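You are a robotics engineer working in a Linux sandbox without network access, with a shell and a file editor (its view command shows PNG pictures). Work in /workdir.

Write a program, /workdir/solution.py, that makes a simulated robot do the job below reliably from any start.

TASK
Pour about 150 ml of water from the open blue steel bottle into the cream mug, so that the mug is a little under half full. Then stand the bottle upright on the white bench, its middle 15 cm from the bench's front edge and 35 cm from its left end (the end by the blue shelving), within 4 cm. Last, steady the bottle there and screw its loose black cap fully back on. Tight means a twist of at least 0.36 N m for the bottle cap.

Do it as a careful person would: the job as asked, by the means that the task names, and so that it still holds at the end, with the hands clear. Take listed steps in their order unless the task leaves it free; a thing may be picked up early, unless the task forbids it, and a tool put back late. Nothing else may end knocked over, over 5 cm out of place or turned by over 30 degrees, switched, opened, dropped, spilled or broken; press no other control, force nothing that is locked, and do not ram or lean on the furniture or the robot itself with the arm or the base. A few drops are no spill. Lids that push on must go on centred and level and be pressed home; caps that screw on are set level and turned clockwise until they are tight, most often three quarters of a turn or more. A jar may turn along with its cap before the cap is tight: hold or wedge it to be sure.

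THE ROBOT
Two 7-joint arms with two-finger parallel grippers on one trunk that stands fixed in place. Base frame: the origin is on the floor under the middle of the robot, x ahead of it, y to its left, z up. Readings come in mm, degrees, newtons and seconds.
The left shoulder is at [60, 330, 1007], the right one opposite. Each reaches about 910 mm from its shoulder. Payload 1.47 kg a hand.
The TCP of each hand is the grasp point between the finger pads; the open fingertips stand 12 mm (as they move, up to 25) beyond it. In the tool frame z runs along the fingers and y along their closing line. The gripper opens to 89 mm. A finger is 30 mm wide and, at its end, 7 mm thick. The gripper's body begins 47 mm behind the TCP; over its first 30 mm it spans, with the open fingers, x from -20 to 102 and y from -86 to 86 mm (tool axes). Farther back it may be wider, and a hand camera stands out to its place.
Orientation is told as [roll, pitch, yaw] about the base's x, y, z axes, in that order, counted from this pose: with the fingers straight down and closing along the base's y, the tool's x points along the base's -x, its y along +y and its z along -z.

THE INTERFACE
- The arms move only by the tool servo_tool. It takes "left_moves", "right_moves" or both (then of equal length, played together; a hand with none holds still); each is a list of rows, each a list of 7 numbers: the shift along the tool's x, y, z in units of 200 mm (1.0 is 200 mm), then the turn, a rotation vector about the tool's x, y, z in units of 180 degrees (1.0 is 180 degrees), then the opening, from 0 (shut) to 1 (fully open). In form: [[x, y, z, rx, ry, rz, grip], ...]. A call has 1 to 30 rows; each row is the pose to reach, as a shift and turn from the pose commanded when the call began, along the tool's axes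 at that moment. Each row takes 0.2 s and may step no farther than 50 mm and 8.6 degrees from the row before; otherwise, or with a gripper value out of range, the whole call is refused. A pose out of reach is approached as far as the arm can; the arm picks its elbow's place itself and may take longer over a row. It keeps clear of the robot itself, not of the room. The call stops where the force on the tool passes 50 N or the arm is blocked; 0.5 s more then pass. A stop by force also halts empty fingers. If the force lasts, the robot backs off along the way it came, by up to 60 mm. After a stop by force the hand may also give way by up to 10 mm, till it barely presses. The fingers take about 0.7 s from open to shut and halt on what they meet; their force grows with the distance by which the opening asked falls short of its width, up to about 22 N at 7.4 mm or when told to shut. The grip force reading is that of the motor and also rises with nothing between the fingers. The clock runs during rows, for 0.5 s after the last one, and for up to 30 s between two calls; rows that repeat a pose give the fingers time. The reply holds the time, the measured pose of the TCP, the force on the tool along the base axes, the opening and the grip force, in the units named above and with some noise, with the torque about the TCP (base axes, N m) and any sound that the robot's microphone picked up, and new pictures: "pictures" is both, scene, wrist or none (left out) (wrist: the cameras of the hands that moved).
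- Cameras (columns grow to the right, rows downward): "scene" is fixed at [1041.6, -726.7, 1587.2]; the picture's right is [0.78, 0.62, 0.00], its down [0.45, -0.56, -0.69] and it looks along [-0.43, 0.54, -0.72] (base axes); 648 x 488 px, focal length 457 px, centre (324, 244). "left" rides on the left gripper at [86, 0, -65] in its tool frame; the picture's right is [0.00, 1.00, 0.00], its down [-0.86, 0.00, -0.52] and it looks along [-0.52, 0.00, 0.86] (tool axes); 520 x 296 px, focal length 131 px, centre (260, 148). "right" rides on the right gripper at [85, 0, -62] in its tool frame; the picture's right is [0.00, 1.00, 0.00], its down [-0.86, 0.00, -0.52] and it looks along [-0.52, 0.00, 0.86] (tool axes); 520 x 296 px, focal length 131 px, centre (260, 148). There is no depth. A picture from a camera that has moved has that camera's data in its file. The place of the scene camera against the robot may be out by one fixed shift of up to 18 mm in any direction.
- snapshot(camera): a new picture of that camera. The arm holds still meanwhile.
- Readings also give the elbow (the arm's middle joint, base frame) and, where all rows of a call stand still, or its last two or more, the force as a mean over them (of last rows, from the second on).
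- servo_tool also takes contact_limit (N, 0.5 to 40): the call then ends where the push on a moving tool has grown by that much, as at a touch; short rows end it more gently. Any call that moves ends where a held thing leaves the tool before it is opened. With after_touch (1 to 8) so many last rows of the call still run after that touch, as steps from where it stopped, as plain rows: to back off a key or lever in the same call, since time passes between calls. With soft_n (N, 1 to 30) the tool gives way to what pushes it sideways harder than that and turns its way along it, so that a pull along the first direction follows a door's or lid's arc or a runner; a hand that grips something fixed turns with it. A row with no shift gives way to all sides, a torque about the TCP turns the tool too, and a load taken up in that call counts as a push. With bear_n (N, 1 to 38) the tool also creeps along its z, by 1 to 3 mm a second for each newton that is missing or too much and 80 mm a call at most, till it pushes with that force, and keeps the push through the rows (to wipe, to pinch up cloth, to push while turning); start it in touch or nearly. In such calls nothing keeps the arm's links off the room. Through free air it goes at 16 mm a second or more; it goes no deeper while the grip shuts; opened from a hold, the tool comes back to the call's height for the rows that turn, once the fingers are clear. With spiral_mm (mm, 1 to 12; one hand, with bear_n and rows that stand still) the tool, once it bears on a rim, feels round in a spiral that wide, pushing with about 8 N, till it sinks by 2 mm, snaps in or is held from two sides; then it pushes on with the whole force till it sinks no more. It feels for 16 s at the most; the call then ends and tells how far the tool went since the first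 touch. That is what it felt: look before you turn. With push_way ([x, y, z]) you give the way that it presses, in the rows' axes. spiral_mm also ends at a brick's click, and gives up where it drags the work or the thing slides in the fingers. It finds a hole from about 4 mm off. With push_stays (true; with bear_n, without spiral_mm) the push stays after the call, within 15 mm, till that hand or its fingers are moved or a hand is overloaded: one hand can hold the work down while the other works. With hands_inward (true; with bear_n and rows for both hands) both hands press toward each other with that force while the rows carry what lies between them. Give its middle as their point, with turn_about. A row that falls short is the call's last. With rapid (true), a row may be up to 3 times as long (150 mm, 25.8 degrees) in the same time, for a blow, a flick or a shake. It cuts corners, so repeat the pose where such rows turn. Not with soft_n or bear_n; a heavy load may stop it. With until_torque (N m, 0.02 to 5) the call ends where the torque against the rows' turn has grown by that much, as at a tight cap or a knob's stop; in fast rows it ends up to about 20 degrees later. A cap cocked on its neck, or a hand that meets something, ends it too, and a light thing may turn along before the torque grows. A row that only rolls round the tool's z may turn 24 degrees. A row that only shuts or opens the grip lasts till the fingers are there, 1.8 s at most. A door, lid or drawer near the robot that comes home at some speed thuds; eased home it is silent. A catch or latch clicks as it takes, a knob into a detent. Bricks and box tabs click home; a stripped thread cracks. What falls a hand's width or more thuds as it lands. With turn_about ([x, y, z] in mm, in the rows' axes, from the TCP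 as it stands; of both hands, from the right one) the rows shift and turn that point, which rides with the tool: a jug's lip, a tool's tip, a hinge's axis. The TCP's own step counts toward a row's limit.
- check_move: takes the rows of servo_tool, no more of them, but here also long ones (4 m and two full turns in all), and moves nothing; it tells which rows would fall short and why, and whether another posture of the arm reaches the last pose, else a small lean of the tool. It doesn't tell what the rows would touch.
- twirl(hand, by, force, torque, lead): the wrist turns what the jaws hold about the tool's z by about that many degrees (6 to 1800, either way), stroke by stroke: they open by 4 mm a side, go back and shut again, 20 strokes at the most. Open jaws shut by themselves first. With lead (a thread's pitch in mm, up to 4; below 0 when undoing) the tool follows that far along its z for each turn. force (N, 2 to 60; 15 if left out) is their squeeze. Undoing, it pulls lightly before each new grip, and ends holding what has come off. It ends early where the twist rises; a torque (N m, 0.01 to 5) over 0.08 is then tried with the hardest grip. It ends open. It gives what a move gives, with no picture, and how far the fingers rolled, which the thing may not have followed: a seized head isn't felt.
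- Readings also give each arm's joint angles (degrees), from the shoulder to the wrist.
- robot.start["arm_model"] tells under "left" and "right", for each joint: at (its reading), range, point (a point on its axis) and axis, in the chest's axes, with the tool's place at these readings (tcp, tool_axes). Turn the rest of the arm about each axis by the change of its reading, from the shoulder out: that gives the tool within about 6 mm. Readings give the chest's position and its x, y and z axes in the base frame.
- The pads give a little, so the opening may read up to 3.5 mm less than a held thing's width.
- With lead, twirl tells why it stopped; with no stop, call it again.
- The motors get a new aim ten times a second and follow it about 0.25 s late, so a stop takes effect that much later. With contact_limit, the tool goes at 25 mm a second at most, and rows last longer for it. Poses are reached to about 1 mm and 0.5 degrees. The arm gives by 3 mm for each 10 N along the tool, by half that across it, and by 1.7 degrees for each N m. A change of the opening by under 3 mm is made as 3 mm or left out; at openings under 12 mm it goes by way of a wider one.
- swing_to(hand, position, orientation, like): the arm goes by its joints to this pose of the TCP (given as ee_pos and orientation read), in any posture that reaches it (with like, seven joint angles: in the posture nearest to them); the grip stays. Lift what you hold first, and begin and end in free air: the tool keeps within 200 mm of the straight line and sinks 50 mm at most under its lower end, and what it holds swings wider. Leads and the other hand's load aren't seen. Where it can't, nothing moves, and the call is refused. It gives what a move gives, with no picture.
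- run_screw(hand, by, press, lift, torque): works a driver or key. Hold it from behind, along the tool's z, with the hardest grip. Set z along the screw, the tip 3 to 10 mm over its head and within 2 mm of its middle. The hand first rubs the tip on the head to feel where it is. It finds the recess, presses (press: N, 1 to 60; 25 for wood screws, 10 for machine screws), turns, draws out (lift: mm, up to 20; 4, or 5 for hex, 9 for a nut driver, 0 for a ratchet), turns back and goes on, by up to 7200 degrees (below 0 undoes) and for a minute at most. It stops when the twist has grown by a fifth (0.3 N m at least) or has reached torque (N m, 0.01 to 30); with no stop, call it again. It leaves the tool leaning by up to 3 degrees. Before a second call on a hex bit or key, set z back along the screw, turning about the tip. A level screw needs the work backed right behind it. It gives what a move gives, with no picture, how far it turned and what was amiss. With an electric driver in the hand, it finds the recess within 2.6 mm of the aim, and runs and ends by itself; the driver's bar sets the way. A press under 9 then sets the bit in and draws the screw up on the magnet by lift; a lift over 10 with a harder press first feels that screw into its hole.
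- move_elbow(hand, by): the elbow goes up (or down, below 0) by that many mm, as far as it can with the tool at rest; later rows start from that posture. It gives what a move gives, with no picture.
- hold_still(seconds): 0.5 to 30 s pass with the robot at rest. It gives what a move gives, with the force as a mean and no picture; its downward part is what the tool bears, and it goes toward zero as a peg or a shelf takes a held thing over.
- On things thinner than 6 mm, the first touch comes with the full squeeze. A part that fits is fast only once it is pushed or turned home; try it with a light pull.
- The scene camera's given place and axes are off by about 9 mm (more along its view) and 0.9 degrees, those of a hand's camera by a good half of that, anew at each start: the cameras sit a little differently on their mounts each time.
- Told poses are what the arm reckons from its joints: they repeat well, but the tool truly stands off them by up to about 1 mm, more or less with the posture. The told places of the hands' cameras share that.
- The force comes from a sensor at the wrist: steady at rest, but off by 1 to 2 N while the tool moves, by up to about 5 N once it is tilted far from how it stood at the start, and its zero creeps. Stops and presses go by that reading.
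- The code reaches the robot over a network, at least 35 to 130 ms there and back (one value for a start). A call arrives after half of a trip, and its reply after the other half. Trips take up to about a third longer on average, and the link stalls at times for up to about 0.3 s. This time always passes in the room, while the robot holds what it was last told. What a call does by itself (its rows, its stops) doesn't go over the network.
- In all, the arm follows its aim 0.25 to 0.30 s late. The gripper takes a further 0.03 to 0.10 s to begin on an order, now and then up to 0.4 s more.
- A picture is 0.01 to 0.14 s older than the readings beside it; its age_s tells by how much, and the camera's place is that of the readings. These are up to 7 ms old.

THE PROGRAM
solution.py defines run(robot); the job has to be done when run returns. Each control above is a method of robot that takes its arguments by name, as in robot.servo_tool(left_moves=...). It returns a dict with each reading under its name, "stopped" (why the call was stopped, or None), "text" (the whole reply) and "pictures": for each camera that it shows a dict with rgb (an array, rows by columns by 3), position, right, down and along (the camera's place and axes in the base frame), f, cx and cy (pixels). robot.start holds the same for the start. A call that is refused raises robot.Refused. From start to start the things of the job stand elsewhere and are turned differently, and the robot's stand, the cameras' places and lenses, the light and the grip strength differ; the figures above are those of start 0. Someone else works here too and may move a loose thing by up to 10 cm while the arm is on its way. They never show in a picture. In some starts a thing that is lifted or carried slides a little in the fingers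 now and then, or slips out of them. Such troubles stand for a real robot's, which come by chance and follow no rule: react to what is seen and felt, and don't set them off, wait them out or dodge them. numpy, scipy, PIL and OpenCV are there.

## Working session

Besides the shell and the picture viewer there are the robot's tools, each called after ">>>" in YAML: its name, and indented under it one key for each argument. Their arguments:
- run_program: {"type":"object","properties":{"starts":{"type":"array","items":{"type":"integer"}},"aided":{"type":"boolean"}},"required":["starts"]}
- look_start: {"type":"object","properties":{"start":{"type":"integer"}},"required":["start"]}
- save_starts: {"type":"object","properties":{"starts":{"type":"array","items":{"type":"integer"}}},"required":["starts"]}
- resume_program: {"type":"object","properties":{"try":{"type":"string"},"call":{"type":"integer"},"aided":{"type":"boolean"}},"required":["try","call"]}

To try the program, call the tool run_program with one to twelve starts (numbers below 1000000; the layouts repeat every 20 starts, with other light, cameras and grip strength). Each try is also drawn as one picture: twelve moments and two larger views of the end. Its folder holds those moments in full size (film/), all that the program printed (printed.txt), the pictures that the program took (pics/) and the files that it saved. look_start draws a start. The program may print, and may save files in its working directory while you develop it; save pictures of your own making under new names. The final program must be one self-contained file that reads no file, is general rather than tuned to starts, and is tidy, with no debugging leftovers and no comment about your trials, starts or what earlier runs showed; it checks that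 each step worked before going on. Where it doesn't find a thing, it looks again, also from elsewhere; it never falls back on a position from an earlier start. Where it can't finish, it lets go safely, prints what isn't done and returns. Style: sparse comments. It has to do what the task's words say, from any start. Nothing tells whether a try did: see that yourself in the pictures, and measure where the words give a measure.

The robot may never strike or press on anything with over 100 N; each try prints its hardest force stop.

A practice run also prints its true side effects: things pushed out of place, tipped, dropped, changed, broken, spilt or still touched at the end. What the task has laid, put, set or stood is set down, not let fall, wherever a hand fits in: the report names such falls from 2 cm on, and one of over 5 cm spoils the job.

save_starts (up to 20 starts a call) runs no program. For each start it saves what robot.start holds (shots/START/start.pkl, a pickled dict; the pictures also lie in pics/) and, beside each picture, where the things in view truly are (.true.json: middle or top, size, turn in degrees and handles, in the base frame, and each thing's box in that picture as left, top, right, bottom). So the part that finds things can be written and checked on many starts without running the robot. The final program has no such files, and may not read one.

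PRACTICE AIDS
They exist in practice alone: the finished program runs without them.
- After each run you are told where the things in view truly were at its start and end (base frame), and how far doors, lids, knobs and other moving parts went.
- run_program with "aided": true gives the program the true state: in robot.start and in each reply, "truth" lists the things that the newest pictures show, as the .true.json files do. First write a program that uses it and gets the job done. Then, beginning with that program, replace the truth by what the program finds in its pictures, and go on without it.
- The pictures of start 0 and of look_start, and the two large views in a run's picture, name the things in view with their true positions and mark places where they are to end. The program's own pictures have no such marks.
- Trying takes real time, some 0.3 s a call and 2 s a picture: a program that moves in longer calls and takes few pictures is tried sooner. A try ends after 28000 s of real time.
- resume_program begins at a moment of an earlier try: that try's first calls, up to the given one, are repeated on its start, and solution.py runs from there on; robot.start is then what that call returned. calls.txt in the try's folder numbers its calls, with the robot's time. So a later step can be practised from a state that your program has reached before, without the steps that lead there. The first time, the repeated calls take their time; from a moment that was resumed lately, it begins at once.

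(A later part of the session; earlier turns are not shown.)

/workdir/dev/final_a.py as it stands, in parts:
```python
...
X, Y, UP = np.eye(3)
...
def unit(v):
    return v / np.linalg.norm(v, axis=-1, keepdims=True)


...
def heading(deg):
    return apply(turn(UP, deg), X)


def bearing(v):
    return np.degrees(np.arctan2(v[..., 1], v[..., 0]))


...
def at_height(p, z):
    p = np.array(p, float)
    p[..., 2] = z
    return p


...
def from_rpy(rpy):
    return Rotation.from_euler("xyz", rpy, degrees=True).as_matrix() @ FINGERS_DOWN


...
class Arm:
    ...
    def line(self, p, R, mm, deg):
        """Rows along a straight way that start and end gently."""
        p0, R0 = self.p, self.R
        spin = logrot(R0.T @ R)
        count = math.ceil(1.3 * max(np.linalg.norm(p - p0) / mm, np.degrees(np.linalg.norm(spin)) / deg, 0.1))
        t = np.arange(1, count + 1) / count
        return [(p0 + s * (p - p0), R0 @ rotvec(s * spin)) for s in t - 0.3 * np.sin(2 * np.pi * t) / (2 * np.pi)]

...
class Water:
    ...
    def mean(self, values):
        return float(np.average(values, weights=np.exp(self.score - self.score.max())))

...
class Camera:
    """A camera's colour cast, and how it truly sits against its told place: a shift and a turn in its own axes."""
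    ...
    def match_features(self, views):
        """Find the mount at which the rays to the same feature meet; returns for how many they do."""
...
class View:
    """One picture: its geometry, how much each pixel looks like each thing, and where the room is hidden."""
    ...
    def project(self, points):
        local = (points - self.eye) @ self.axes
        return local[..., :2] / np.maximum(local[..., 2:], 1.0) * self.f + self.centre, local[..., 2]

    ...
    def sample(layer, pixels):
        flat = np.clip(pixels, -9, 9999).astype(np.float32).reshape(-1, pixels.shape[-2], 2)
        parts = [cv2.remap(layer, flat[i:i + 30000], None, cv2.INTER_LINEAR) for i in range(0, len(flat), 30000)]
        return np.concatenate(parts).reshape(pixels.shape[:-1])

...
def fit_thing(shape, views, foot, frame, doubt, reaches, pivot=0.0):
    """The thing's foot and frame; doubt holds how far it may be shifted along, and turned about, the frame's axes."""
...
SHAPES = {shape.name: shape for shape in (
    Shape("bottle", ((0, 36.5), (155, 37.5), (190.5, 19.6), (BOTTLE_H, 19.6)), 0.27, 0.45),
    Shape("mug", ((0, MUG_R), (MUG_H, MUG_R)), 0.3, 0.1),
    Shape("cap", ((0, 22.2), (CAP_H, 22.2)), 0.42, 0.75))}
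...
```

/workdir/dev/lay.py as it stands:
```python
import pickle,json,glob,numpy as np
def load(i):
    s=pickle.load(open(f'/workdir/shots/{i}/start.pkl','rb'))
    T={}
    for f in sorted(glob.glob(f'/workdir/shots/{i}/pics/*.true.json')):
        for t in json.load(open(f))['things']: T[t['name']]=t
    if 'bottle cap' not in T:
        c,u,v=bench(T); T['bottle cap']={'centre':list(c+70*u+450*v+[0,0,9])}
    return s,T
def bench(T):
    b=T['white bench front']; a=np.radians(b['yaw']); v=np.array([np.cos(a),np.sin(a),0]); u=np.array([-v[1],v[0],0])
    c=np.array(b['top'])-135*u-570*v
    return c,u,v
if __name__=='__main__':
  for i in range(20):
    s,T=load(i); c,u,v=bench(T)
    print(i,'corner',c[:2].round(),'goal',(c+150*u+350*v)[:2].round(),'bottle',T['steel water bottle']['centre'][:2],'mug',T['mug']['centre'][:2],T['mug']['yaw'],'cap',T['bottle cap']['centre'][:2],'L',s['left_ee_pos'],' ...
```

```bash
cd /workdir/runs; ls 032_start853608/pics | tr '\n' ' ' | cut -c1-1500; echo; ls 032_start354983/pics/*.json | head -2; cat $(ls 032_start354983/pics/*left*.json | tail -1); echo; cat ../dev/m2.py
```

```text
000_left.json 000_left.png 000_right.json 000_right.png 000_scene.json 000_scene.png 003_left.json 003_left.png 008_left.json 008_left.png 010_left.json 010_left.png 013_left.json 013_left.png 015_left.json 015_left.png 018_left.json 018_left.png 021_right.json 021_right.png 030_right.json 030_right.png 032_right.json 032_right.png 035_right.json 035_right.png 037_right.json 037_right.png 040_right.json 040_right.png 041_scene.json 041_scene.png 052_scene.json 052_scene.png 053_left.json 053_left.png 055_left.json 055_left.png 058_left.json 058_left.png 061_left.json 061_left.png 065_left.json 065_left.png 069_left.json 069_left.png 081_left.json 081_left.png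 084_left.json 084_left.png 085_scene.json 085_scene.png 088_left.json 088_left.png 095_left.json 095_left.png 148_left.json 148_left.png 150_left.json 150_left.png 157_left.json 157_left.png 190_left.json 190_left.png 192_left.json 192_left.png 195_left.json 195_left.png 198_left.json 198_left.png 199_scene.json 199_scene.png 201_left.json 201_left.png 202_scene.json 202_scene.png 207_left.json 207_left.png 214_scene.json 214_scene.png 216_left.json 216_left.png 218_left.json 218_left.png 221_left.json 221_left.png 225_left.json 225_left.png 236_scene.json 236_scene.png 237_right.json 237_right.png 239_right.json 239_right.png 241_right.json 241_right.png 245_right.json 245_right.png 248_right.json 248_right.png 251_right.json 251_right.png 255_right.json 255_right.png 260_left.json 260_left.png 274_right.json 274_right.

032_start354983/pics/000_left.json
032_start354983/pics/000_right.json
{"position": [686.5, 211.2, 1084.4], "right": [0.3394, -0.9407, 0.0024], "down": [-0.8043, -0.2889, 0.5193], "along": [-0.4878, -0.1781, -0.8546], "f": 130.9, "cx": 260.0, "cy": 148.0, "age_s": 0.022}
from see import *
def level(d,show=None):
    r=Run(d); e=r.L[-1]
    if e['tag']!='peek': return None
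    h=list(e['pictures'])[0]; r.cams[h].mount=e['mounts'][h]
    v=View(e['pictures'][h],r.cams[h],r.balls(e),r.tool(e,h)).uncovered()
    foot=e['places']['mug']; raw=v.raw.astype(np.float32); L=np.log(raw+5); rg=L[...,0]-L[...,1]+0.5*(L[...,0]-L[...,2]); lum=L.mean(2)
    ang=np.arange(0,360,4.); H=heading(ang)
    def circ(c,r,z,layer,sign,span,mask=None):
        rr=np.arange(-span,span+.01,.25); P=c+z*UP+(r+rr)[None,:,None]*H[:,None]; px,dep=v.project(P); s=v.sample(layer,px)
        dr=(sign*(s[:,4:]-s[:,:-4])).clip(0); k=dr.argmax(1); w=dr**3*(np.abs(np.arange(dr.shape[1])-k[:,None])<6)
        o=(w@rr[2:-2])/(w.sum(1)+1e-12); ok=v.shows(px,dep).all(1)&(True if mask is None else mask)
        A=np.c_[H[:,:2],np.ones(len(H))]
        x=least_squares(lambda x:(A@x-o)[ok],np.zeros(3),loss='cauchy',f_scale=.3).x
        return x,np.median(np.abs(A@x-o)[ok])
    c=foot.copy()
    for _ in range(3): x,m=circ(c,35.3,95,lum,1,2.5); c[:2]+=x[:2]
    rin=35.3+x[2]
    away=H@unit(at_height(c-v.eye,0))>-0.3
    zs=np.arange(0,95,.25); px,dep=v.project(c+zs[None,:,None]*UP+RIN*H[away][:,None]); ok=v.shows(px,dep)
    s=np.where(ok,v.sample(rg,px),np.nan); dz=np.nanmedian(s[:,12:]-s[:,:-12],0); z=zs[6:-6]; dz=np.nan_to_num(dz)*(z>20)*(z<80)
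    w=dz.clip(0)**3*(np.abs(z-z[dz.argmax()])<5); zw=w@z/w.sum()
    s=np.where(ok,v.sample(lum,px),np.nan); dz=np.nan_to_num(np.nanmedian(np.abs(s[:,12:]-s[:,:-12]),0))
    if show is not None:
        px,dep=v.project(c+np.arange(100,-10,-.25)[:,None,None]*UP+RIN*heading(np.arange(0,360,.5))[None]); show.append(v.sample(raw[...,0],px)[...,None]*0+np.stack([v.sample(np.ascontiguousarray(raw[...,i]),px) for i in range(3)],2))
        for zz in (0,10,20,30,40,50,60,95): show[-1][int((100-zz)*4),::8]=(255,0,0)
    return zw,rin,m
RIN=36.0
if __name__=='__main__':
    ims=[]
    for d in runs(sys.argv[1]):
        o=level(d,ims); t=[l for l in open(d+'/notes.txt') if l.startswith('poured')]
        print(d.split('/')[-1],o and np.round(o,2),[l.split()[1:6:2] for l in t])
    sheet([i.astype(np.uint8) for i in ims[:4]],2)
```

```bash
cd /workdir/dev; cat > m3.py <<'E'
"""last tilted wrist picture of each final run: crop round the true mug, level measured against rim"""
import sys,glob,json
sys.path.insert(0,'/workdir/dev')
def note(*a): pass
for f in ('a_geom','b_plan','c_arm','d_water','e_see'): exec(open(f'/workdir/src/{f}.py').read())
import lay
from PIL import Image,ImageDraw
tiles=[]
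for d in sorted(glob.glob(f'/workdir/runs/{sys.argv[1]}_*')):
    st,T=lay.load(int(d.split('start')[1])%20); mug=at_height(np.array(T['mug']['centre'])-19*heading(T['mug']['yaw']),760)
    js=[j for j in sorted(glob.glob(d+'/pics/*.json')) if 'scene' not in j and 'true' not in j and int(j.split('/')[-1].split('_')[0])>60]
    js=[j for j in js if abs(json.load(open(j))['right'][2])>0.4 and np.linalg.norm(json.load(open(j))['position']-mug)<330]
    pic=json.load(open(js[-1])); im=Image.open(js[-1][:-4]+'png').convert('RGB'); pic['rgb']=np.array(im)
    v=View(pic,Camera(1.0),np.zeros((0,4)))
    # rim from its bright top edge, then the wall unwrapped
    foot=fit_thing(SHAPES['mug'],[v],mug,np.eye(3),(8,8,4,.05,.05),(10,6,4,3)).foot
    z=np.arange(105,-5,-.5); a=bearing(foot-v.eye)+np.linspace(45,-45,150)
    px,_=v.project(foot+36*heading(a)[None]+z[:,None,None]*UP)
    un=np.stack([v.sample(np.ascontiguousarray(v.raw[...,i]).astype(np.float32),px) for i in range(3)],2)
    L=np.log(un+5); warm=np.median((L[...,0]-L[...,2])[:,40:110],1); lum=np.median(L.mean(2)[:,40:110],1)
    dw=gaussian_filter1d(warm,2,order=1); dl=gaussian_filter1d(lum,2,order=1)
    zw=z[np.where((z>15)&(z<80),dw,0).argmin()]; zr=z[np.where((z>86)&(z<103),dl,0).argmin()]
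    eye=v.eye[2]-foot[2]; lev=eye-(eye-zw)*(eye-95)/(eye-zr); ml=(lev-7.5)*np.pi*36**2/1000
    print(d.split('/')[-1],js[-1].split('/')[-1],'level %.1f ml %.0f'%(lev,ml),open(d+'/printed.txt').read().strip().split('\n')[-1])
    c,_=v.project((foot+60*UP)[None]); x,y=c[0]
    t=Image.new('RGB',(400,220)); t.paste(im.crop((x-50,y-45,x+50,y+45)).resize((245,220),Image.BICUBIC),(0,0)); t.paste(Image.fromarray(un.astype(np.uint8)),(248,0))
    D=ImageDraw.Draw(t)
    for zz,col in ((95,'blue'),(51.25,'orange'),(44.4,'red')): D.line([(248,(105-zz-zr+95)*2),(268,(105-zz-zr+95)*2)],fill=col)
    D.text((2,2),d.split('start')[1]+' %.0f ml'%ml,fill='yellow'); tiles.append(t)
S=Image.new('RGB',(1200,220*((len(tiles)+2)//3)))
for i,t in enumerate(tiles): S.paste(t,(400*(i%3),220*(i//3)))
S.save('/workdir/dev/levels.png')
E
OMP_NUM_THREADS=1 python3 m3.py 032
```

```text
032_start105870 185_left.json level 43.5 ml 147 Done: about 151 ml poured.
032_start183521 185_right.json level 42.4 ml 142 Done: about 145 ml poured.
032_start216551 190_left.json level 39.6 ml 131 Done: about 149 ml poured.
032_start290462 196_left.json level 43.2 ml 145 Done: about 150 ml poured.
032_start354983 155_left.json level 43.4 ml 146 Done: about 146 ml poured.
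032_start417704 193_left.json level 43.4 ml 146 Done: about 149 ml poured.
032_start528365 193_left.json level 45.0 ml 153 Done: about 147 ml poured.
032_start631146 220_left.json level 45.0 ml 153 Done: about 153 ml poured.
032_start71240 188_left.json level 45.4 ml 154 Done: about 148 ml poured.
032_start742927 191_left.json level 44.9 ml 152 Done: about 149 ml poured.
032_start853608 192_left.json level 47.2 ml 162 Done: about 163 ml poured.
032_start964289 189_right.json level 43.9 ml 148 Done: about 146 ml poured.
```

View /workdir/dev/levels.png

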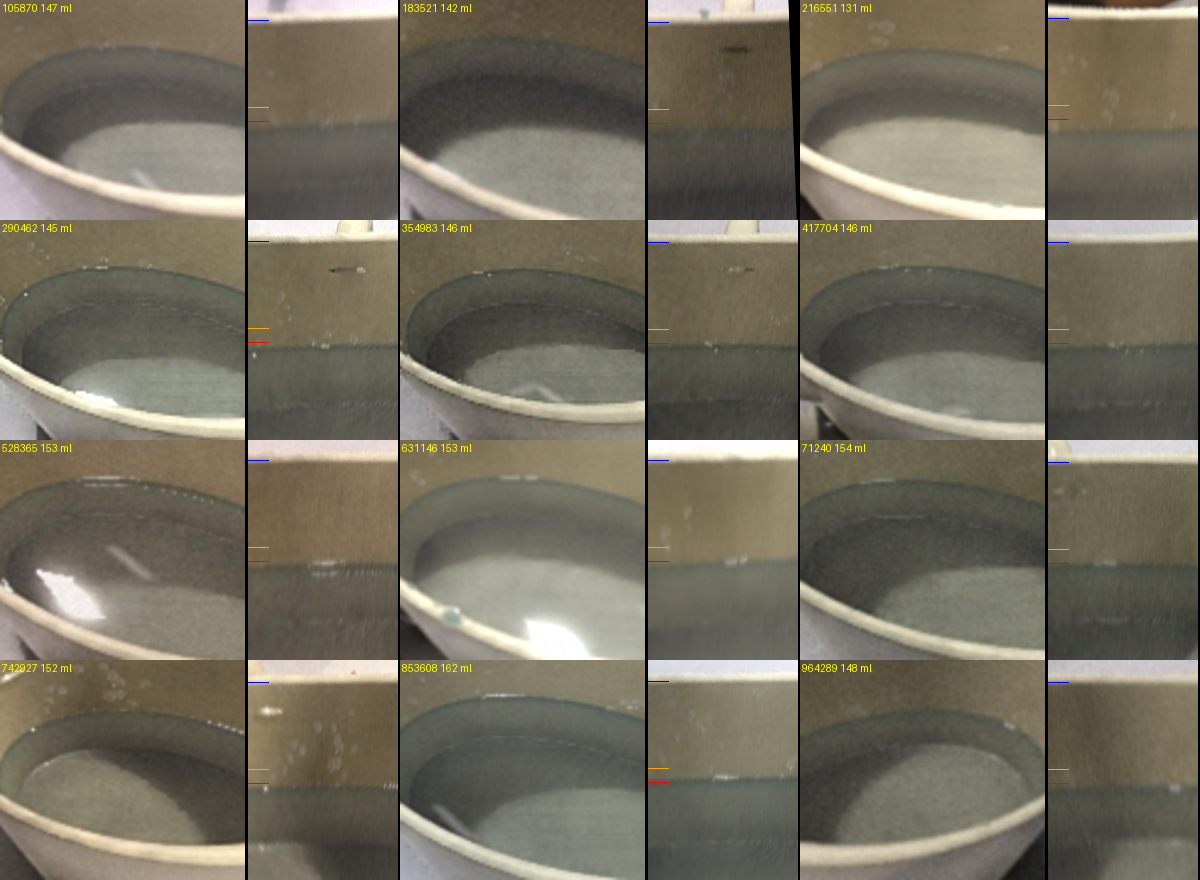

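```bash
cd /workdir/dev; python3 - <<'E'
s=open('m3.py').read()
s=s.replace("""    v=View(pic,Camera(1.0),np.zeros((0,4)))
""","""    h=js[-1].split('_')[-1][:-5]; cam=Camera(0.84); p0=json.load(open(d+f'/pics/000_{h}.json'))
    ax=lambda p:np.column_stack([p['right'],p['down'],p['along']])
    R0=from_rpy(st[h+'_orientation']); M=R0.T@ax(p0); off=R0.T@(np.array(p0['position'])-st[h+'_ee_pos']) if 0 else np.array([86,0,-65.]) if h=='left' else np.array([85,0,-62.])
    M=np.column_stack([[0,1,0],unit(np.array([-.857,0,-.515])),unit(np.array([-.515,0,.857]))]); vs=[]
    for j in sorted(glob.glob(d+f'/pics/0[0-4]*_{h}.json'))[1:7]:
        p=json.load(open(j)); p['rgb']=np.array(Image.open(j[:-4]+'png').convert('RGB')); vs.append(View(p,cam,np.zeros((0,4))))
    for w in vs: w.cover[150:,:150]=0; w.cover[150:,370:]=0
    n=cam.match_features(vs); cam.free_rows=1.0; print(n,cam.mount.round(1),end=' ')
    v=View(pic,cam,np.zeros((0,4)))
""").replace("(8,8,4,.05,.05)","(8,8,1,.05,.05)")
open('m3.py','w').write(s)
E
OMP_NUM_THREADS=1 python3 m3.py 032
```

```text
421 [-1.1  1.1 -3.1  0.3 -0.4 -0.3] 032_start105870 185_left.json level 44.0 ml 149 Done: about 151 ml poured.
272 [ 0.1 -1.5  5.   0.2  0.1 -0.5] 032_start183521 185_right.json level 42.9 ml 144 Done: about 145 ml poured.
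472 [-1.4  6.1  5.3  0.5 -0.1  0. ] 032_start216551 190_left.json level 44.8 ml 152 Done: about 149 ml poured.
477 [ 1.1  0.7 -3.2  0.2 -0.4 -0.4] 032_start290462 196_left.json level 44.7 ml 151 Done: about 150 ml poured.
523 [ 1.7  3.9 -7.4 -0.3 -0.2  0.3] 032_start354983 155_left.json level 42.9 ml 144 Done: about 146 ml poured.
387 [-1.3  2.9 -2.5 -0.4  0.1 -0.3] 032_start417704 193_left.json level 43.4 ml 146 Done: about 149 ml poured.
368 [-2.  -6.6  2.6  0.2  0.4  0.3] 032_start528365 193_left.json level 44.5 ml 151 Done: about 147 ml poured.
392 [-2.7 -2.3 -3.9 -0.2 -0.3 -0.1] 032_start631146 220_left.json level 45.0 ml 153 Done: about 153 ml poured.
533 [-2.6  0.5  2.   0.2  0.2  0.5] 032_start71240 188_left.json level 44.4 ml 150 Done: about 148 ml poured.
520 [-0.4  6.7 -9.  -0.  -0.7 -0. ] 032_start742927 191_left.json level 44.9 ml 152 Done: about 149 ml poured.
525 [ 3.9 -1.6  3.8 -0.   0.2 -0.1] 032_start853608 192_left.json level 47.7 ml 164 Done: about 163 ml poured.
300 [-1.7  5.9 -7.5 -0.3  0.2  0.3] 032_start964289 189_right.json level 43.6 ml 147 Done: about 146 ml poured.
```

>>> run_program:
  starts: [327412,438593,549674,650755,761836,872917,983098,94179,111116,222233,333347,444459]

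```text
start 327412: the program ran to its end; ended at 1026 s after 808 calls; force stops 0; side effects: bottle tipped; spilled 33 ml or g; something was spilt; picture: runs/033_start327412/film.png
truly, at the start (base frame, mm): steel water bottle middle [662.0, 56.0, 866.0], turned -137.0 degrees; mug middle [556.0, -268.0, 807.0], turned 56.0 degrees; white bench front top [635.0, -20.0, 760.0], turned -90.0 degrees; bottle cap middle [570.0, 100.0, 769.0], turned -90.0 degrees
truly, at the end (base frame, mm): steel water bottle middle [769.0, 113.0, 797.0], turned -68.0 degrees; mug middle [556.0, -268.0, 807.0], turned 56.0 degrees; white bench front top [635.0, -20.0, 760.0], turned -90.0 degrees; boot tongue middle [864.0, -283.0, 868.0], turned to -0.0 degrees (shut 0.0, open 75.0); boot upper middle [869.0, -281.0, 827.0], turned -86.0 degrees
truly, parts that move: detector switch slides from 0 (shut) to 16 (open) mm: 0 at the start, 0 to 0 on the way, 0 at the end; boot tongue turns from 0 (shut) to 75 (open) degrees: -0 at the start, -0 to -0 on the way, -0 at the end; count key slides from 0 (shut) to 6 (open) mm: -0 at the start, -0 to -0 on the way, -0 at the end
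Setback: the cap has moved.
Setback: the bottle is not in sight.
Setback: the bottle was not found.
Setback: the bottle was not found.
Setback: the bottle was not found.
Setback: the bottle was not found.
Setback: the bottle was not found.
Setback: the bottle was not found.
Not done: standing the bottle on its spot; screwing the cap on.

start 438593: the program ran to its end; ended at 531 s after 388 calls; force stops 0; side effects: none; picture: runs/033_start438593/film.png
truly, at the start (base frame, mm): steel water bottle middle [633.0, -191.0, 866.0], turned -10.0 degrees; mug middle [509.0, -178.0, 807.0], turned -4.0 degrees; white bench front top [585.0, -70.0, 760.0], turned -90.0 degrees
truly, at the end (base frame, mm): steel water bottle middle [603.0, 151.0, 866.0], turned -4.0 degrees; mug middle [509.0, -178.0, 807.0], turned -4.0 degrees; white bench front top [585.0, -70.0, 760.0], turned -90.0 degrees; bottle cap middle [603.0, 151.0, 968.0], turned 20.0 degrees; nail brush middle [755.0, 150.0, 777.0], turned -66.0 degrees; sponge middle [758.0, 290.0, 776.0]; sticker backing card middle [765.0, 10.0, 761.0], turned -90.0 degrees; detector switch middle [818.0, 0.0, 796.0], slid to 0.0 (shut 0.0, open 16.0)
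truly, parts that move: detector switch slides from 0 (shut) to 16 (open) mm: 0 at the start, 0 to 0 on the way, 0 at the end; boot tongue turns from 0 (shut) to 75 (open) degrees: -0 at the start, -0 to -0 on the way, -0 at the end; count key slides from 0 (shut) to 6 (open) mm: -0 at the start, -0 to -0 on the way, -0 at the end
Setback: the bottle slid in the fingers.
Setback: the bottle slid in the fingers.
Done: about 148 ml poured.

start 549674: the program ran to its end; ended at 428 s after 292 calls; force stops 0; side effects: none; picture: runs/033_start549674/film.png
truly, at the start (base frame, mm): steel water bottle middle [575.0, 231.0, 866.0], turned -155.0 degrees; mug middle [613.0, -12.0, 807.0], turned 31.0 degrees; white bench front top [635.0, -20.0, 760.0], turned -90.0 degrees; bottle cap middle [570.0, 100.0, 769.0], turned -90.0 degrees
truly, at the end (base frame, mm): steel water bottle middle [649.0, 203.0, 866.0], turned 177.0 degrees; mug middle [613.0, -12.0, 807.0], turned 31.0 degrees; bottle cap middle [649.0, 203.0, 968.0], turned -29.0 degrees; nail brush middle [805.0, 200.0, 777.0], turned -66.0 degrees; sponge middle [808.0, 340.0, 776.0]; sticker backing card middle [815.0, 60.0, 761.0], turned -90.0 degrees; detector switch middle [868.0, 50.0, 796.0], slid to 0.0 (shut 0.0, open 16.0)
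truly, parts that move: detector switch slides from 0 (shut) to 16 (open) mm: 0 at the start, 0 to 0 on the way, 0 at the end
Setback: the cap has moved.
Setback: the cap has moved.
Done: about 151 ml poured.

start 650755: the program ran to its end; ended at 432 s after 314 calls; force stops 0; side effects: none; picture: runs/033_start650755/film.png
truly, at the start (base frame, mm): steel water bottle middle [488.0, -119.0, 866.0], turned 58.0 degrees; mug middle [654.0, -278.0, 807.0], turned 87.0 degrees; white bench front top [585.0, -20.0, 760.0], turned -90.0 degrees; bottle cap middle [520.0, 100.0, 769.0], turned -90.0 degrees
truly, at the end (base frame, mm): steel water bottle middle [601.0, 202.0, 866.0], turned 149.0 degrees; mug middle [654.0, -278.0, 807.0], turned 87.0 degrees; white bench front top [585.0, -20.0, 760.0], turned -90.0 degrees; bottle cap middle [601.0, 202.0, 968.0], turned 29.0 degrees; nail brush middle [755.0, 200.0, 777.0], turned -66.0 degrees; sponge middle [758.0, 340.0, 776.0]; sticker backing card middle [765.0, 60.0, 761.0], turned -90.0 degrees; detector switch middle [818.0, 50.0, 796.0], slid to 0.0 (shut 0.0, open 16.0)
truly, parts that move: detector switch slides from 0 (shut) to 16 (open) mm: 0 at the start, 0 to 0 on the way, 0 at the end; boot tongue turns from 0 (shut) to 75 (open) degrees: -0 at the start, -0 to -0 on the way, -0 at the end; count key slides from 0 (shut) to 6 (open) mm: -0 at the start, -0 to -0 on the way, -0 at the end; zero key slides from 0 (shut) to 6 (open) mm: -0 at the start, -0 to -0 on the way, -0 at the end
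Setback: the bottle slid in the fingers.
Done: about 148 ml poured.

start 761836: the program ran to its end; ended at 332 s after 251 calls; force stops 0; side effects: none; picture: runs/033_start761836/film.png
truly, at the start (base frame, mm): steel water bottle middle [334.0, -383.0, 866.0], turned -134.0 degrees; mug middle [142.0, -794.0, 807.0], turned -161.0 degrees; white bench front top [400.0, -428.0, 760.0], turned -135.0 degrees
truly, at the end (base frame, mm): steel water bottle middle [566.0, -281.0, 866.0], turned -116.0 degrees; mug middle [142.0, -794.0, 807.0], turned -161.0 degrees; white bench front top [400.0, -428.0, 760.0], turned -135.0 degrees; bottle cap middle [566.0, -281.0, 967.0], turned -44.0 degrees; nail brush middle [675.0, -392.0, 777.0], turned -111.0 degrees; sponge middle [776.0, -295.0, 776.0]; boot tongue middle [376.0, -776.0, 868.0], turned to -0.0 degrees (shut 0.0, open 75.0)
truly, parts that move: boot tongue turns from 0 (shut) to 75 (open) degrees: -0 at the start, -0 to -0 on the way, -0 at the end; detector switch slides from 0 (shut) to 16 (open) mm: 0 at the start, 0 to 0 on the way, 0 at the end; count key slides from 0 (shut) to 6 (open) mm: -0 at the start, -0 to -0 on the way, -0 at the end; zero key slides from 0 (shut) to 6 (open) mm: -0 at the start, -0 to -0 on the way, -0 at the end
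Done: about 150 ml poured.

start 872917: the program ran to its end; ended at 347 s after 247 calls; force stops 0; side effects: none; picture: runs/033_start872917/film.png
truly, at the start (base frame, mm): steel water bottle middle [662.0, 136.0, 866.0], turned -87.0 degrees; mug middle [575.0, -120.0, 807.0], turned 28.0 degrees; white bench front top [585.0, -20.0, 760.0], turned -90.0 degrees; bottle cap middle [520.0, 100.0, 769.0], turned -90.0 degrees
truly, at the end (base frame, mm): steel water bottle middle [602.0, 201.0, 866.0], turned -61.0 degrees; mug middle [575.0, -120.0, 807.0], turned 28.0 degrees; white bench front top [585.0, -20.0, 760.0], turned -90.0 degrees; bottle cap middle [602.0, 201.0, 968.0], turned 15.0 degrees; nail brush middle [755.0, 200.0, 777.0], turned -66.0 degrees; sponge middle [758.0, 340.0, 776.0]; sticker backing card middle [765.0, 60.0, 761.0], turned -90.0 degrees; detector switch middle [818.0, 50.0, 796.0], slid to 0.0 (shut 0.0, open 16.0)
truly, parts that move: detector switch slides from 0 (shut) to 16 (open) mm: 0 at the start, 0 to 0 on the way, 0 at the end; boot tongue turns from 0 (shut) to 75 (open) degrees: -0 at the start, -0 to -0 on the way, -0 at the end
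Done: about 157 ml poured.

start 983098: the program ran to its end; ended at 347 s after 238 calls; force stops 0; side effects: none; picture: runs/033_start983098/film.png
truly, at the start (base frame, mm): steel water bottle middle [608.0, -182.0, 866.0], turned -126.0 degrees; mug middle [707.0, -307.0, 807.0], turned -2.0 degrees; white bench front top [685.0, -70.0, 760.0], turned -90.0 degrees
truly, at the end (base frame, mm): steel water bottle middle [701.0, 150.0, 866.0], turned -88.0 degrees; mug middle [707.0, -307.0, 807.0], turned -2.0 degrees; white bench front top [685.0, -70.0, 760.0], turned -90.0 degrees; bottle cap middle [701.0, 150.0, 968.0], turned 19.0 degrees; nail brush middle [855.0, 150.0, 777.0], turned -66.0 degrees; sponge middle [858.0, 290.0, 776.0]; sticker backing card middle [865.0, 10.0, 761.0], turned -90.0 degrees
truly, parts that move: boot tongue turns from 0 (shut) to 75 (open) degrees: -0 at the start, -0 to -0 on the way, -0 at the end; detector switch slides from 0 (shut) to 16 (open) mm: 0 at the start, 0 to 0 on the way, 0 at the end; count key slides from 0 (shut) to 6 (open) mm: -0 at the start, -0 to -0 on the way, -0 at the end; zero key slides from 0 (shut) to 6 (open) mm: -0 at the start, -0 to -0 on the way, -0 at the end
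Done: about 151 ml poured.

start 94179: the program ran to its end; ended at 331 s after 240 calls; force stops 0; side effects: none; picture: runs/033_start94179/film.png
truly, at the start (base frame, mm): steel water bottle middle [629.0, 42.0, 866.0], turned -26.0 degrees; mug middle [567.0, -361.0, 807.0], turned -120.0 degrees; white bench front top [585.0, -70.0, 760.0], turned -90.0 degrees; bottle cap middle [520.0, 50.0, 769.0], turned -90.0 degrees
truly, at the end (base frame, mm): steel water bottle middle [601.0, 150.0, 866.0], turned -3.0 degrees; mug middle [567.0, -361.0, 807.0], turned -120.0 degrees; white bench front top [585.0, -70.0, 760.0], turned -90.0 degrees; bottle cap middle [601.0, 150.0, 968.0], turned 24.0 degrees; nail brush middle [755.0, 150.0, 777.0], turned -66.0 degrees; sponge middle [758.0, 290.0, 776.0]; sticker backing card middle [765.0, 10.0, 761.0], turned -90.0 degrees; detector switch middle [818.0, 0.0, 796.0], slid to 0.0 (shut 0.0, open 16.0)
truly, parts that move: detector switch slides from 0 (shut) to 16 (open) mm: 0 at the start, 0 to 0 on the way, 0 at the end; boot tongue turns from 0 (shut) to 75 (open) degrees: -0 at the start, -0 to -0 on the way, -0 at the end; count key slides from 0 (shut) to 6 (open) mm: -0 at the start, -0 to -0 on the way, -0 at the end; zero key slides from 0 (shut) to 6 (open) mm: -0 at the start, -0 to -0 on the way, -0 at the end
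Done: about 149 ml poured.

start 111116: the program ran to its end; ended at 338 s after 248 calls; force stops 0; side effects: none; picture: runs/033_start111116/film.png
truly, at the start (base frame, mm): steel water bottle middle [334.0, -383.0, 866.0], turned -134.0 degrees; mug middle [142.0, -794.0, 807.0], turned -161.0 degrees; white bench front top [400.0, -428.0, 760.0], turned -135.0 degrees; boot tongue middle [376.0, -776.0, 868.0], turned to -0.0 degrees (shut 0.0, open 75.0); pen middle [495.0, -580.0, 765.0], turned -55.0 degrees; boot upper middle [381.0, -777.0, 827.0], turned -131.0 degrees; detector switch middle [614.0, -543.0, 796.0], slid to 0.0 (shut 0.0, open 16.0); bottle cap middle [438.0, -297.0, 769.0], turned -135.0 degrees; sticker backing card middle [583.0, -498.0, 761.0], turned -135.0 degrees
truly, at the end (base frame, mm): steel water bottle middle [565.0, -280.0, 866.0], turned -95.0 degrees; mug middle [142.0, -794.0, 807.0], turned -161.0 degrees; white bench front top [400.0, -428.0, 760.0], turned -135.0 degrees; bottle cap middle [565.0, -280.0, 968.0], turned -23.0 degrees; nail brush middle [675.0, -392.0, 777.0], turned -111.0 degrees; sticker backing card middle [583.0, -498.0, 761.0], turned -135.0 degrees; sponge middle [776.0, -295.0, 776.0]; detector switch middle [614.0, -543.0, 796.0], slid to 0.0 (shut 0.0, open 16.0); boot tongue middle [376.0, -776.0, 868.0], turned to -0.0 degrees (shut 0.0, open 75.0); pen middle [495.0, -580.0, 765.0], turned -55.0 degrees
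truly, parts that move: boot tongue turns from 0 (shut) to 75 (open) degrees: -0 at the start, -0 to -0 on the way, -0 at the end; detector switch slides from 0 (shut) to 16 (open) mm: 0 at the start, 0 to 0 on the way, 0 at the end; count key slides from 0 (shut) to 6 (open) mm: -0 at the start, -0 to -0 on the way, -0 at the end; zero key slides from 0 (shut) to 6 (open) mm: -0 at the start, -0 to -0 on the way, -0 at the end
Done: about 145 ml poured.

start 222233: the program ran to its end; ended at 358 s after 244 calls; force stops 0; side effects: none; picture: runs/033_start222233/film.png
truly, at the start (base frame, mm): steel water bottle middle [633.0, -191.0, 866.0], turned -10.0 degrees; mug middle [509.0, -178.0, 807.0], turned -4.0 degrees; white bench front top [585.0, -70.0, 760.0], turned -90.0 degrees
truly, at the end (base frame, mm): steel water bottle middle [601.0, 152.0, 866.0], turned -20.0 degrees; mug middle [509.0, -178.0, 807.0], turned -4.0 degrees; white bench front top [585.0, -70.0, 760.0], turned -90.0 degrees; bottle cap middle [601.0, 152.0, 968.0], turned 40.0 degrees; nail brush middle [755.0, 150.0, 777.0], turned -66.0 degrees; sponge middle [758.0, 290.0, 776.0]; sticker backing card middle [765.0, 10.0, 761.0], turned -90.0 degrees; detector switch middle [818.0, 0.0, 796.0], slid to 0.0 (shut 0.0, open 16.0)
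truly, parts that move: detector switch slides from 0 (shut) to 16 (open) mm: 0 at the start, 0 to 0 on the way, 0 at the end; boot tongue turns from 0 (shut) to 75 (open) degrees: -0 at the start, -0 to -0 on the way, -0 at the end; count key slides from 0 (shut) to 6 (open) mm: -0 at the start, -0 to -0 on the way, -0 at the end; zero key slides from 0 (shut) to 6 (open) mm: -0 at the start, -0 to -0 on the way, -0 at the end
Done: about 146 ml poured.

start 333347: the program ran to its end; ended at 326 s after 243 calls; force stops 0; side effects: none; picture: runs/033_start333347/film.png
truly, at the start (base frame, mm): steel water bottle middle [592.0, -77.0, 866.0], turned -163.0 degrees; mug middle [756.0, 98.0, 807.0], turned 71.0 degrees; white bench front top [685.0, 30.0, 760.0], turned -90.0 degrees
truly, at the end (base frame, mm): steel water bottle middle [700.0, 249.0, 866.0], turned -153.0 degrees; mug middle [756.0, 98.0, 807.0], turned 71.0 degrees; white bench front top [685.0, 30.0, 760.0], turned -90.0 degrees; bottle cap middle [700.0, 249.0, 968.0], turned -36.0 degrees; nail brush middle [855.0, 250.0, 777.0], turned -66.0 degrees; sponge middle [858.0, 390.0, 776.0]; sticker backing card middle [865.0, 110.0, 761.0], turned -90.0 degrees; detector switch middle [918.0, 100.0, 796.0], slid to 0.0 (shut 0.0, open 16.0)
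truly, parts that move: boot tongue turns from 0 (shut) to 75 (open) degrees: -0 at the start, -0 to -0 on the way, -0 at the end; detector switch slides from 0 (shut) to 16 (open) mm: 0 at the start, 0 to 0 on the way, 0 at the end
Done: about 145 ml poured.

start 444459: the program ran to its end; ended at 323 s after 244 calls; force stops 0; side effects: none; picture: runs/033_start444459/film.png
truly, at the start (base frame, mm): steel water bottle middle [629.0, 42.0, 866.0], turned -26.0 degrees; mug middle [567.0, -361.0, 807.0], turned -120.0 degrees; white bench front top [585.0, -70.0, 760.0], turned -90.0 degrees; bottle cap middle [520.0, 50.0, 769.0], turned -90.0 degrees
truly, at the end (base frame, mm): steel water bottle middle [601.0, 152.0, 866.0], turned -2.0 degrees; mug middle [567.0, -361.0, 807.0], turned -120.0 degrees; white bench front top [585.0, -70.0, 760.0], turned -90.0 degrees; bottle cap middle [601.0, 152.0, 968.0], turned 22.0 degrees; nail brush middle [755.0, 150.0, 777.0], turned -66.0 degrees; sponge middle [758.0, 290.0, 776.0]; sticker backing card middle [765.0, 10.0, 761.0], turned -90.0 degrees; detector switch middle [818.0, 0.0, 796.0], slid to 0.0 (shut 0.0, open 16.0)
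truly, parts that move: detector switch slides from 0 (shut) to 16 (open) mm: 0 at the start, 0 to 0 on the way, 0 at the end; boot tongue turns from 0 (shut) to 75 (open) degrees: -0 at the start, -0 to -0 on the way, -0 at the end; count key slides from 0 (shut) to 6 (open) mm: -0 at the start, -0 to -0 on the way, -0 at the end; zero key slides from 0 (shut) to 6 (open) mm: -0 at the start, -0 to -0 on the way, -0 at the end
Done: about 152 ml poured.
```

View /workdir/runs/032_start631146/film.png

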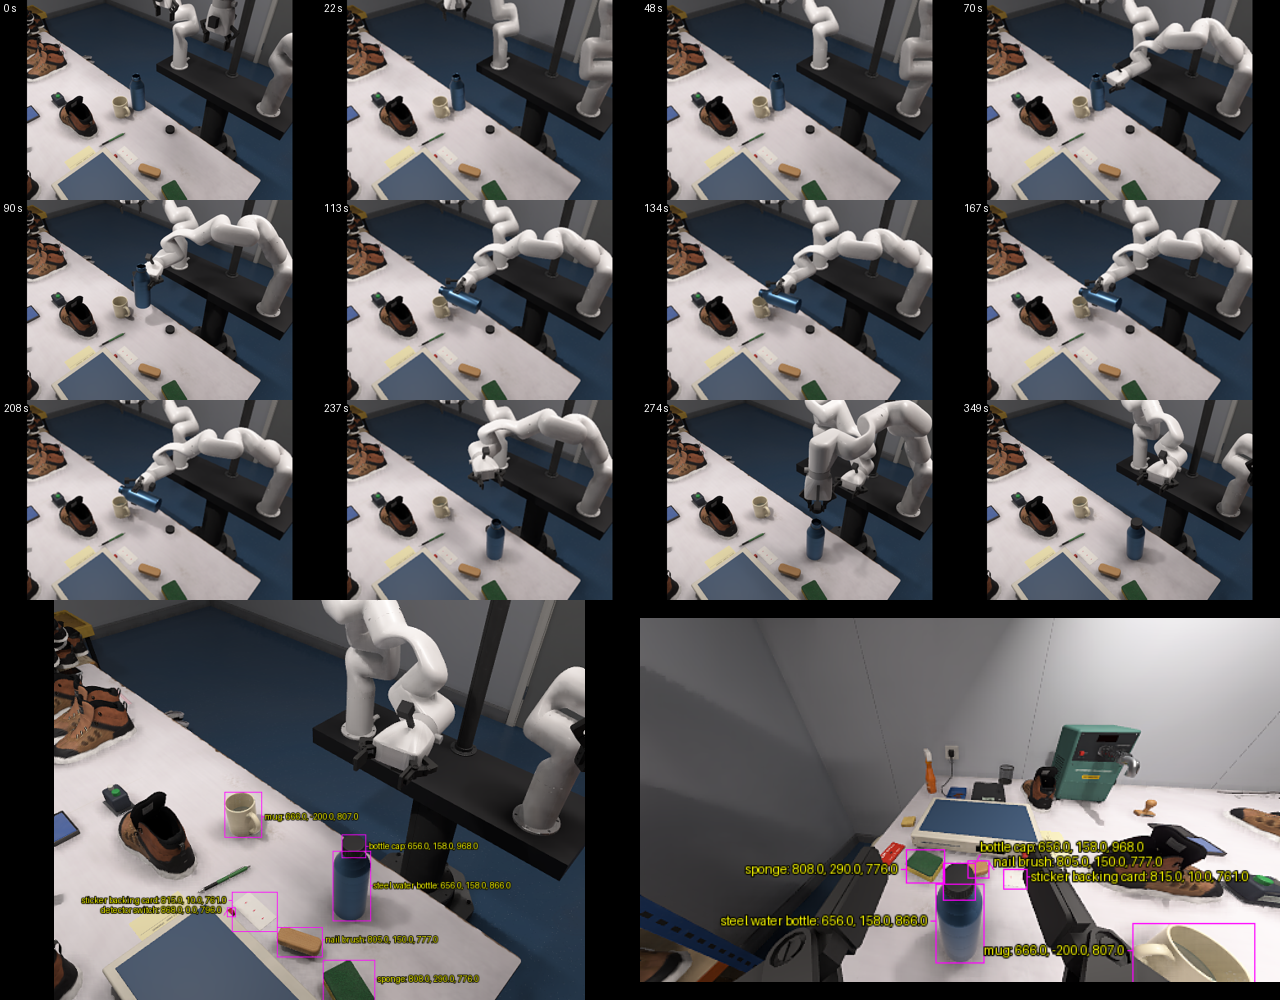

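View /workdir/runs/033_start327412/film.png

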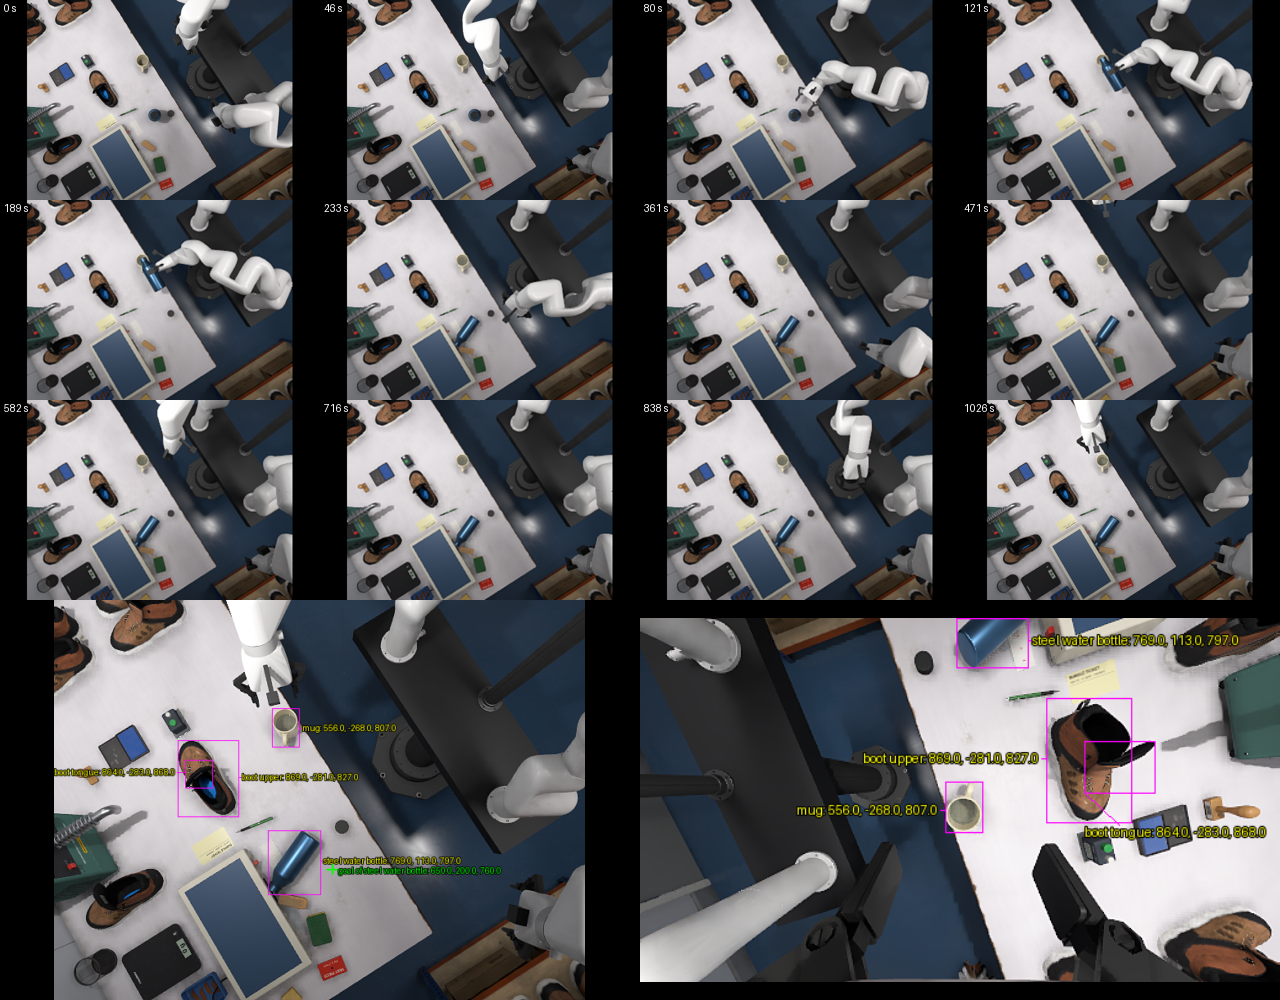

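```bash
cd /workdir/runs/033_start327412; ls; sed -n 150,240p calls.txt | tr '\n' ';'; echo; ls pics/*.png | sed 's/pics.//' | tr '\n' ' ' | cut -c1-1100; cat printed.txt
```

```text
calls.txt
film
film.png
pics
printed.txt
solution.py
150 179.5 s servo_tool;151 180.6 s hold_still;152 181.7 s hold_still;153 182.7 s servo_tool;154 183.4 s servo_tool;155 184.5 s hold_still;156 185.3 s servo_tool;157 186.4 s hold_still;158 187.2 s servo_tool;159 188.3 s hold_still;160 189.1 s servo_tool;161 190.2 s hold_still;162 192.2 s servo_tool;163 192.3 s snapshot;164 193.8 s servo_tool;165 193.8 s snapshot;166 196.7 s servo_tool;167 196.8 s snapshot;168 197.7 s servo_tool;169 200.7 s servo_tool;170 200.9 s snapshot;171 201.0 s snapshot;172 204.3 s servo_tool;173 204.3 s snapshot;174 204.5 s snapshot;175 205.6 s servo_tool;176 207.5 s servo_tool;177 207.6 s snapshot;178 207.8 s snapshot;179 209.3 s servo_tool;180 210.7 s servo_tool;181 211.9 s servo_tool;182 214.1 s servo_tool;183 214.2 s snapshot;184 216.6 s servo_tool;185 216.7 s snapshot;186 218.4 s swing_to;187 219.9 s swing_to;188 221.5 s swing_to;189 223.0 s swing_to;190 224.6 s swing_to;191 225.4 s servo_tool;192 225.5 s snapshot;193 227.7 s servo_tool;194 227.8 s snapshot;195 230.3 s servo_tool;196 230.3 s snapshot;197 233.2 s servo_tool;198 233.2 s snapshot;199 235.5 s servo_tool;200 235.6 s snapshot;201 237.2 s swing_to;202 238.0 s servo_tool;203 238.1 s snapshot;204 239.7 s swing_to;205 241.1 s swing_to;206 242.5 s swing_to;207 244.0 s swing_to;208 245.4 s swing_to;209 246.2 s servo_tool;210 246.3 s snapshot;211 248.6 s servo_tool;212 248.7 s snapshot;213 251.1 s servo_tool;214 251.2 s snapshot;215 253.9 s servo_tool;216 254.0 s snapshot;217 256.2 s servo_tool;218 256.3 s snapshot;219 259.9 s swing_to;220 261.3 s swing_to;221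 262.8 s swing_to;222 263.6 s servo_tool;223 263.7 s snapshot;224 265.4 s swing_to;225 266.9 s swing_to;226 268.5 s swing_to;227 270.1 s swing_to;228 270.9 s servo_tool;229 271.0 s snapshot;230 273.3 s servo_tool;231 273.4 s snapshot;232 275.8 s servo_tool;233 275.9 s snapshot;234 278.5 s servo_tool;235 278.6 s snapshot;236 280.9 s servo_tool;237 281.0 s snapshot;238 282.5 s swing_to;239 283.3 s servo_tool;240 283.4 s snapshot;
000_left.png 000_right.png 000_scene.png 003_left.png 008_left.png 010_left.png 013_left.png 015_left.png 018_left.png 021_right.png 031_right.png 033_right.png 036_right.png 038_right.png 041_right.png 042_scene.png 055_scene.png 056_left.png 058_left.png 061_left.png 064_left.png 068_left.png 072_left.png 084_left.png 087_left.png 088_scene.png 090_left.png 091_scene.png 094_left.png 101_left.png 154_left.png 156_left.png 162_left.png 189_left.png 191_left.png 193_left.png 197_left.png 198_scene.png 200_left.png 201_scene.png 204_left.png 205_scene.png 210_left.png 212_left.png 220_left.png 222_left.png 224_left.png 227_left.png 229_left.png 232_right.png 240_right.png 242_right.png 244_right.png 246_right.png 248_right.png 254_left.png 260_left.png 262_left.png 265_left.png 267_left.png 269_left.png 272_right.png 279_right.png 281_right.png 283_right.png 285_right.png 290_left.png 296_left.png 298_left.png 300_left.png 303_left.png 305_left.png 308_right.png 316_right.png 319_right.png 321_right.png 323_right.png 325_right.png 328_left.png 336_left.png 338_left.png 340_left.png 34
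Setback: the cap has moved.
Setback: the bottle is not in sight.
Setback: the bottle was not found.
Setback: the bottle was not found.
Setback: the bottle was not found.
Setback: the bottle was not found.
Setback: the bottle was not found.
Setback: the bottle was not found.
Not done: standing the bottle on its spot; screwing the cap on.
```

```bash
cd /workdir/runs/033_start327412/pics; python3 - <<'E'
from PIL import Image,ImageDraw
import json
N=['193_left','197_left','200_left','204_left','210_left','212_left']
S=Image.new('RGB',(1560,592+400))
for i,n in enumerate(N):
    im=Image.open(n+'.png').convert('RGB'); ImageDraw.Draw(im).text((3,3),n,fill='red'); S.paste(im,(520*(i%3),296*(i//3)))
    j=json.load(open(n+'.json')); print(n,j['position'],j['right'],j['along'])
for i,n in enumerate(['198_scene','201_scene','205_scene']):
    im=Image.open(n+'.png').convert('RGB').resize((520,392)); ImageDraw.Draw(im).text((3,3),n,fill='red'); S.paste(im,(520*i,592))
S.save('/workdir/dev/fail1.png')
E
```

```text
193_left [483.4, -142.3, 1001.4] [-0.0285, -0.9996, -0.0067] [0.8555, -0.0209, -0.5174]
197_left [540.0, 4.1, 1000.3] [0.3945, -0.9189, 0.0018] [0.7845, 0.3358, -0.5213]
200_left [605.5, 152.8, 999.7] [0.7397, -0.673, -0.0022] [0.5754, 0.6341, -0.5165]
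204_left [570.5, 70.0, 1000.6] [0.6314, -0.7755, -0.0005] [0.6636, 0.5406, -0.5172]
210_left [503.3, 18.4, 983.1] [0.6243, -0.7811, -0.0019] [0.6677, 0.5349, -0.5177]
212_left [503.4, 18.5, 1186.4] [0.6244, -0.7811, -0.0012] [0.6679, 0.5346, -0.5177]
```

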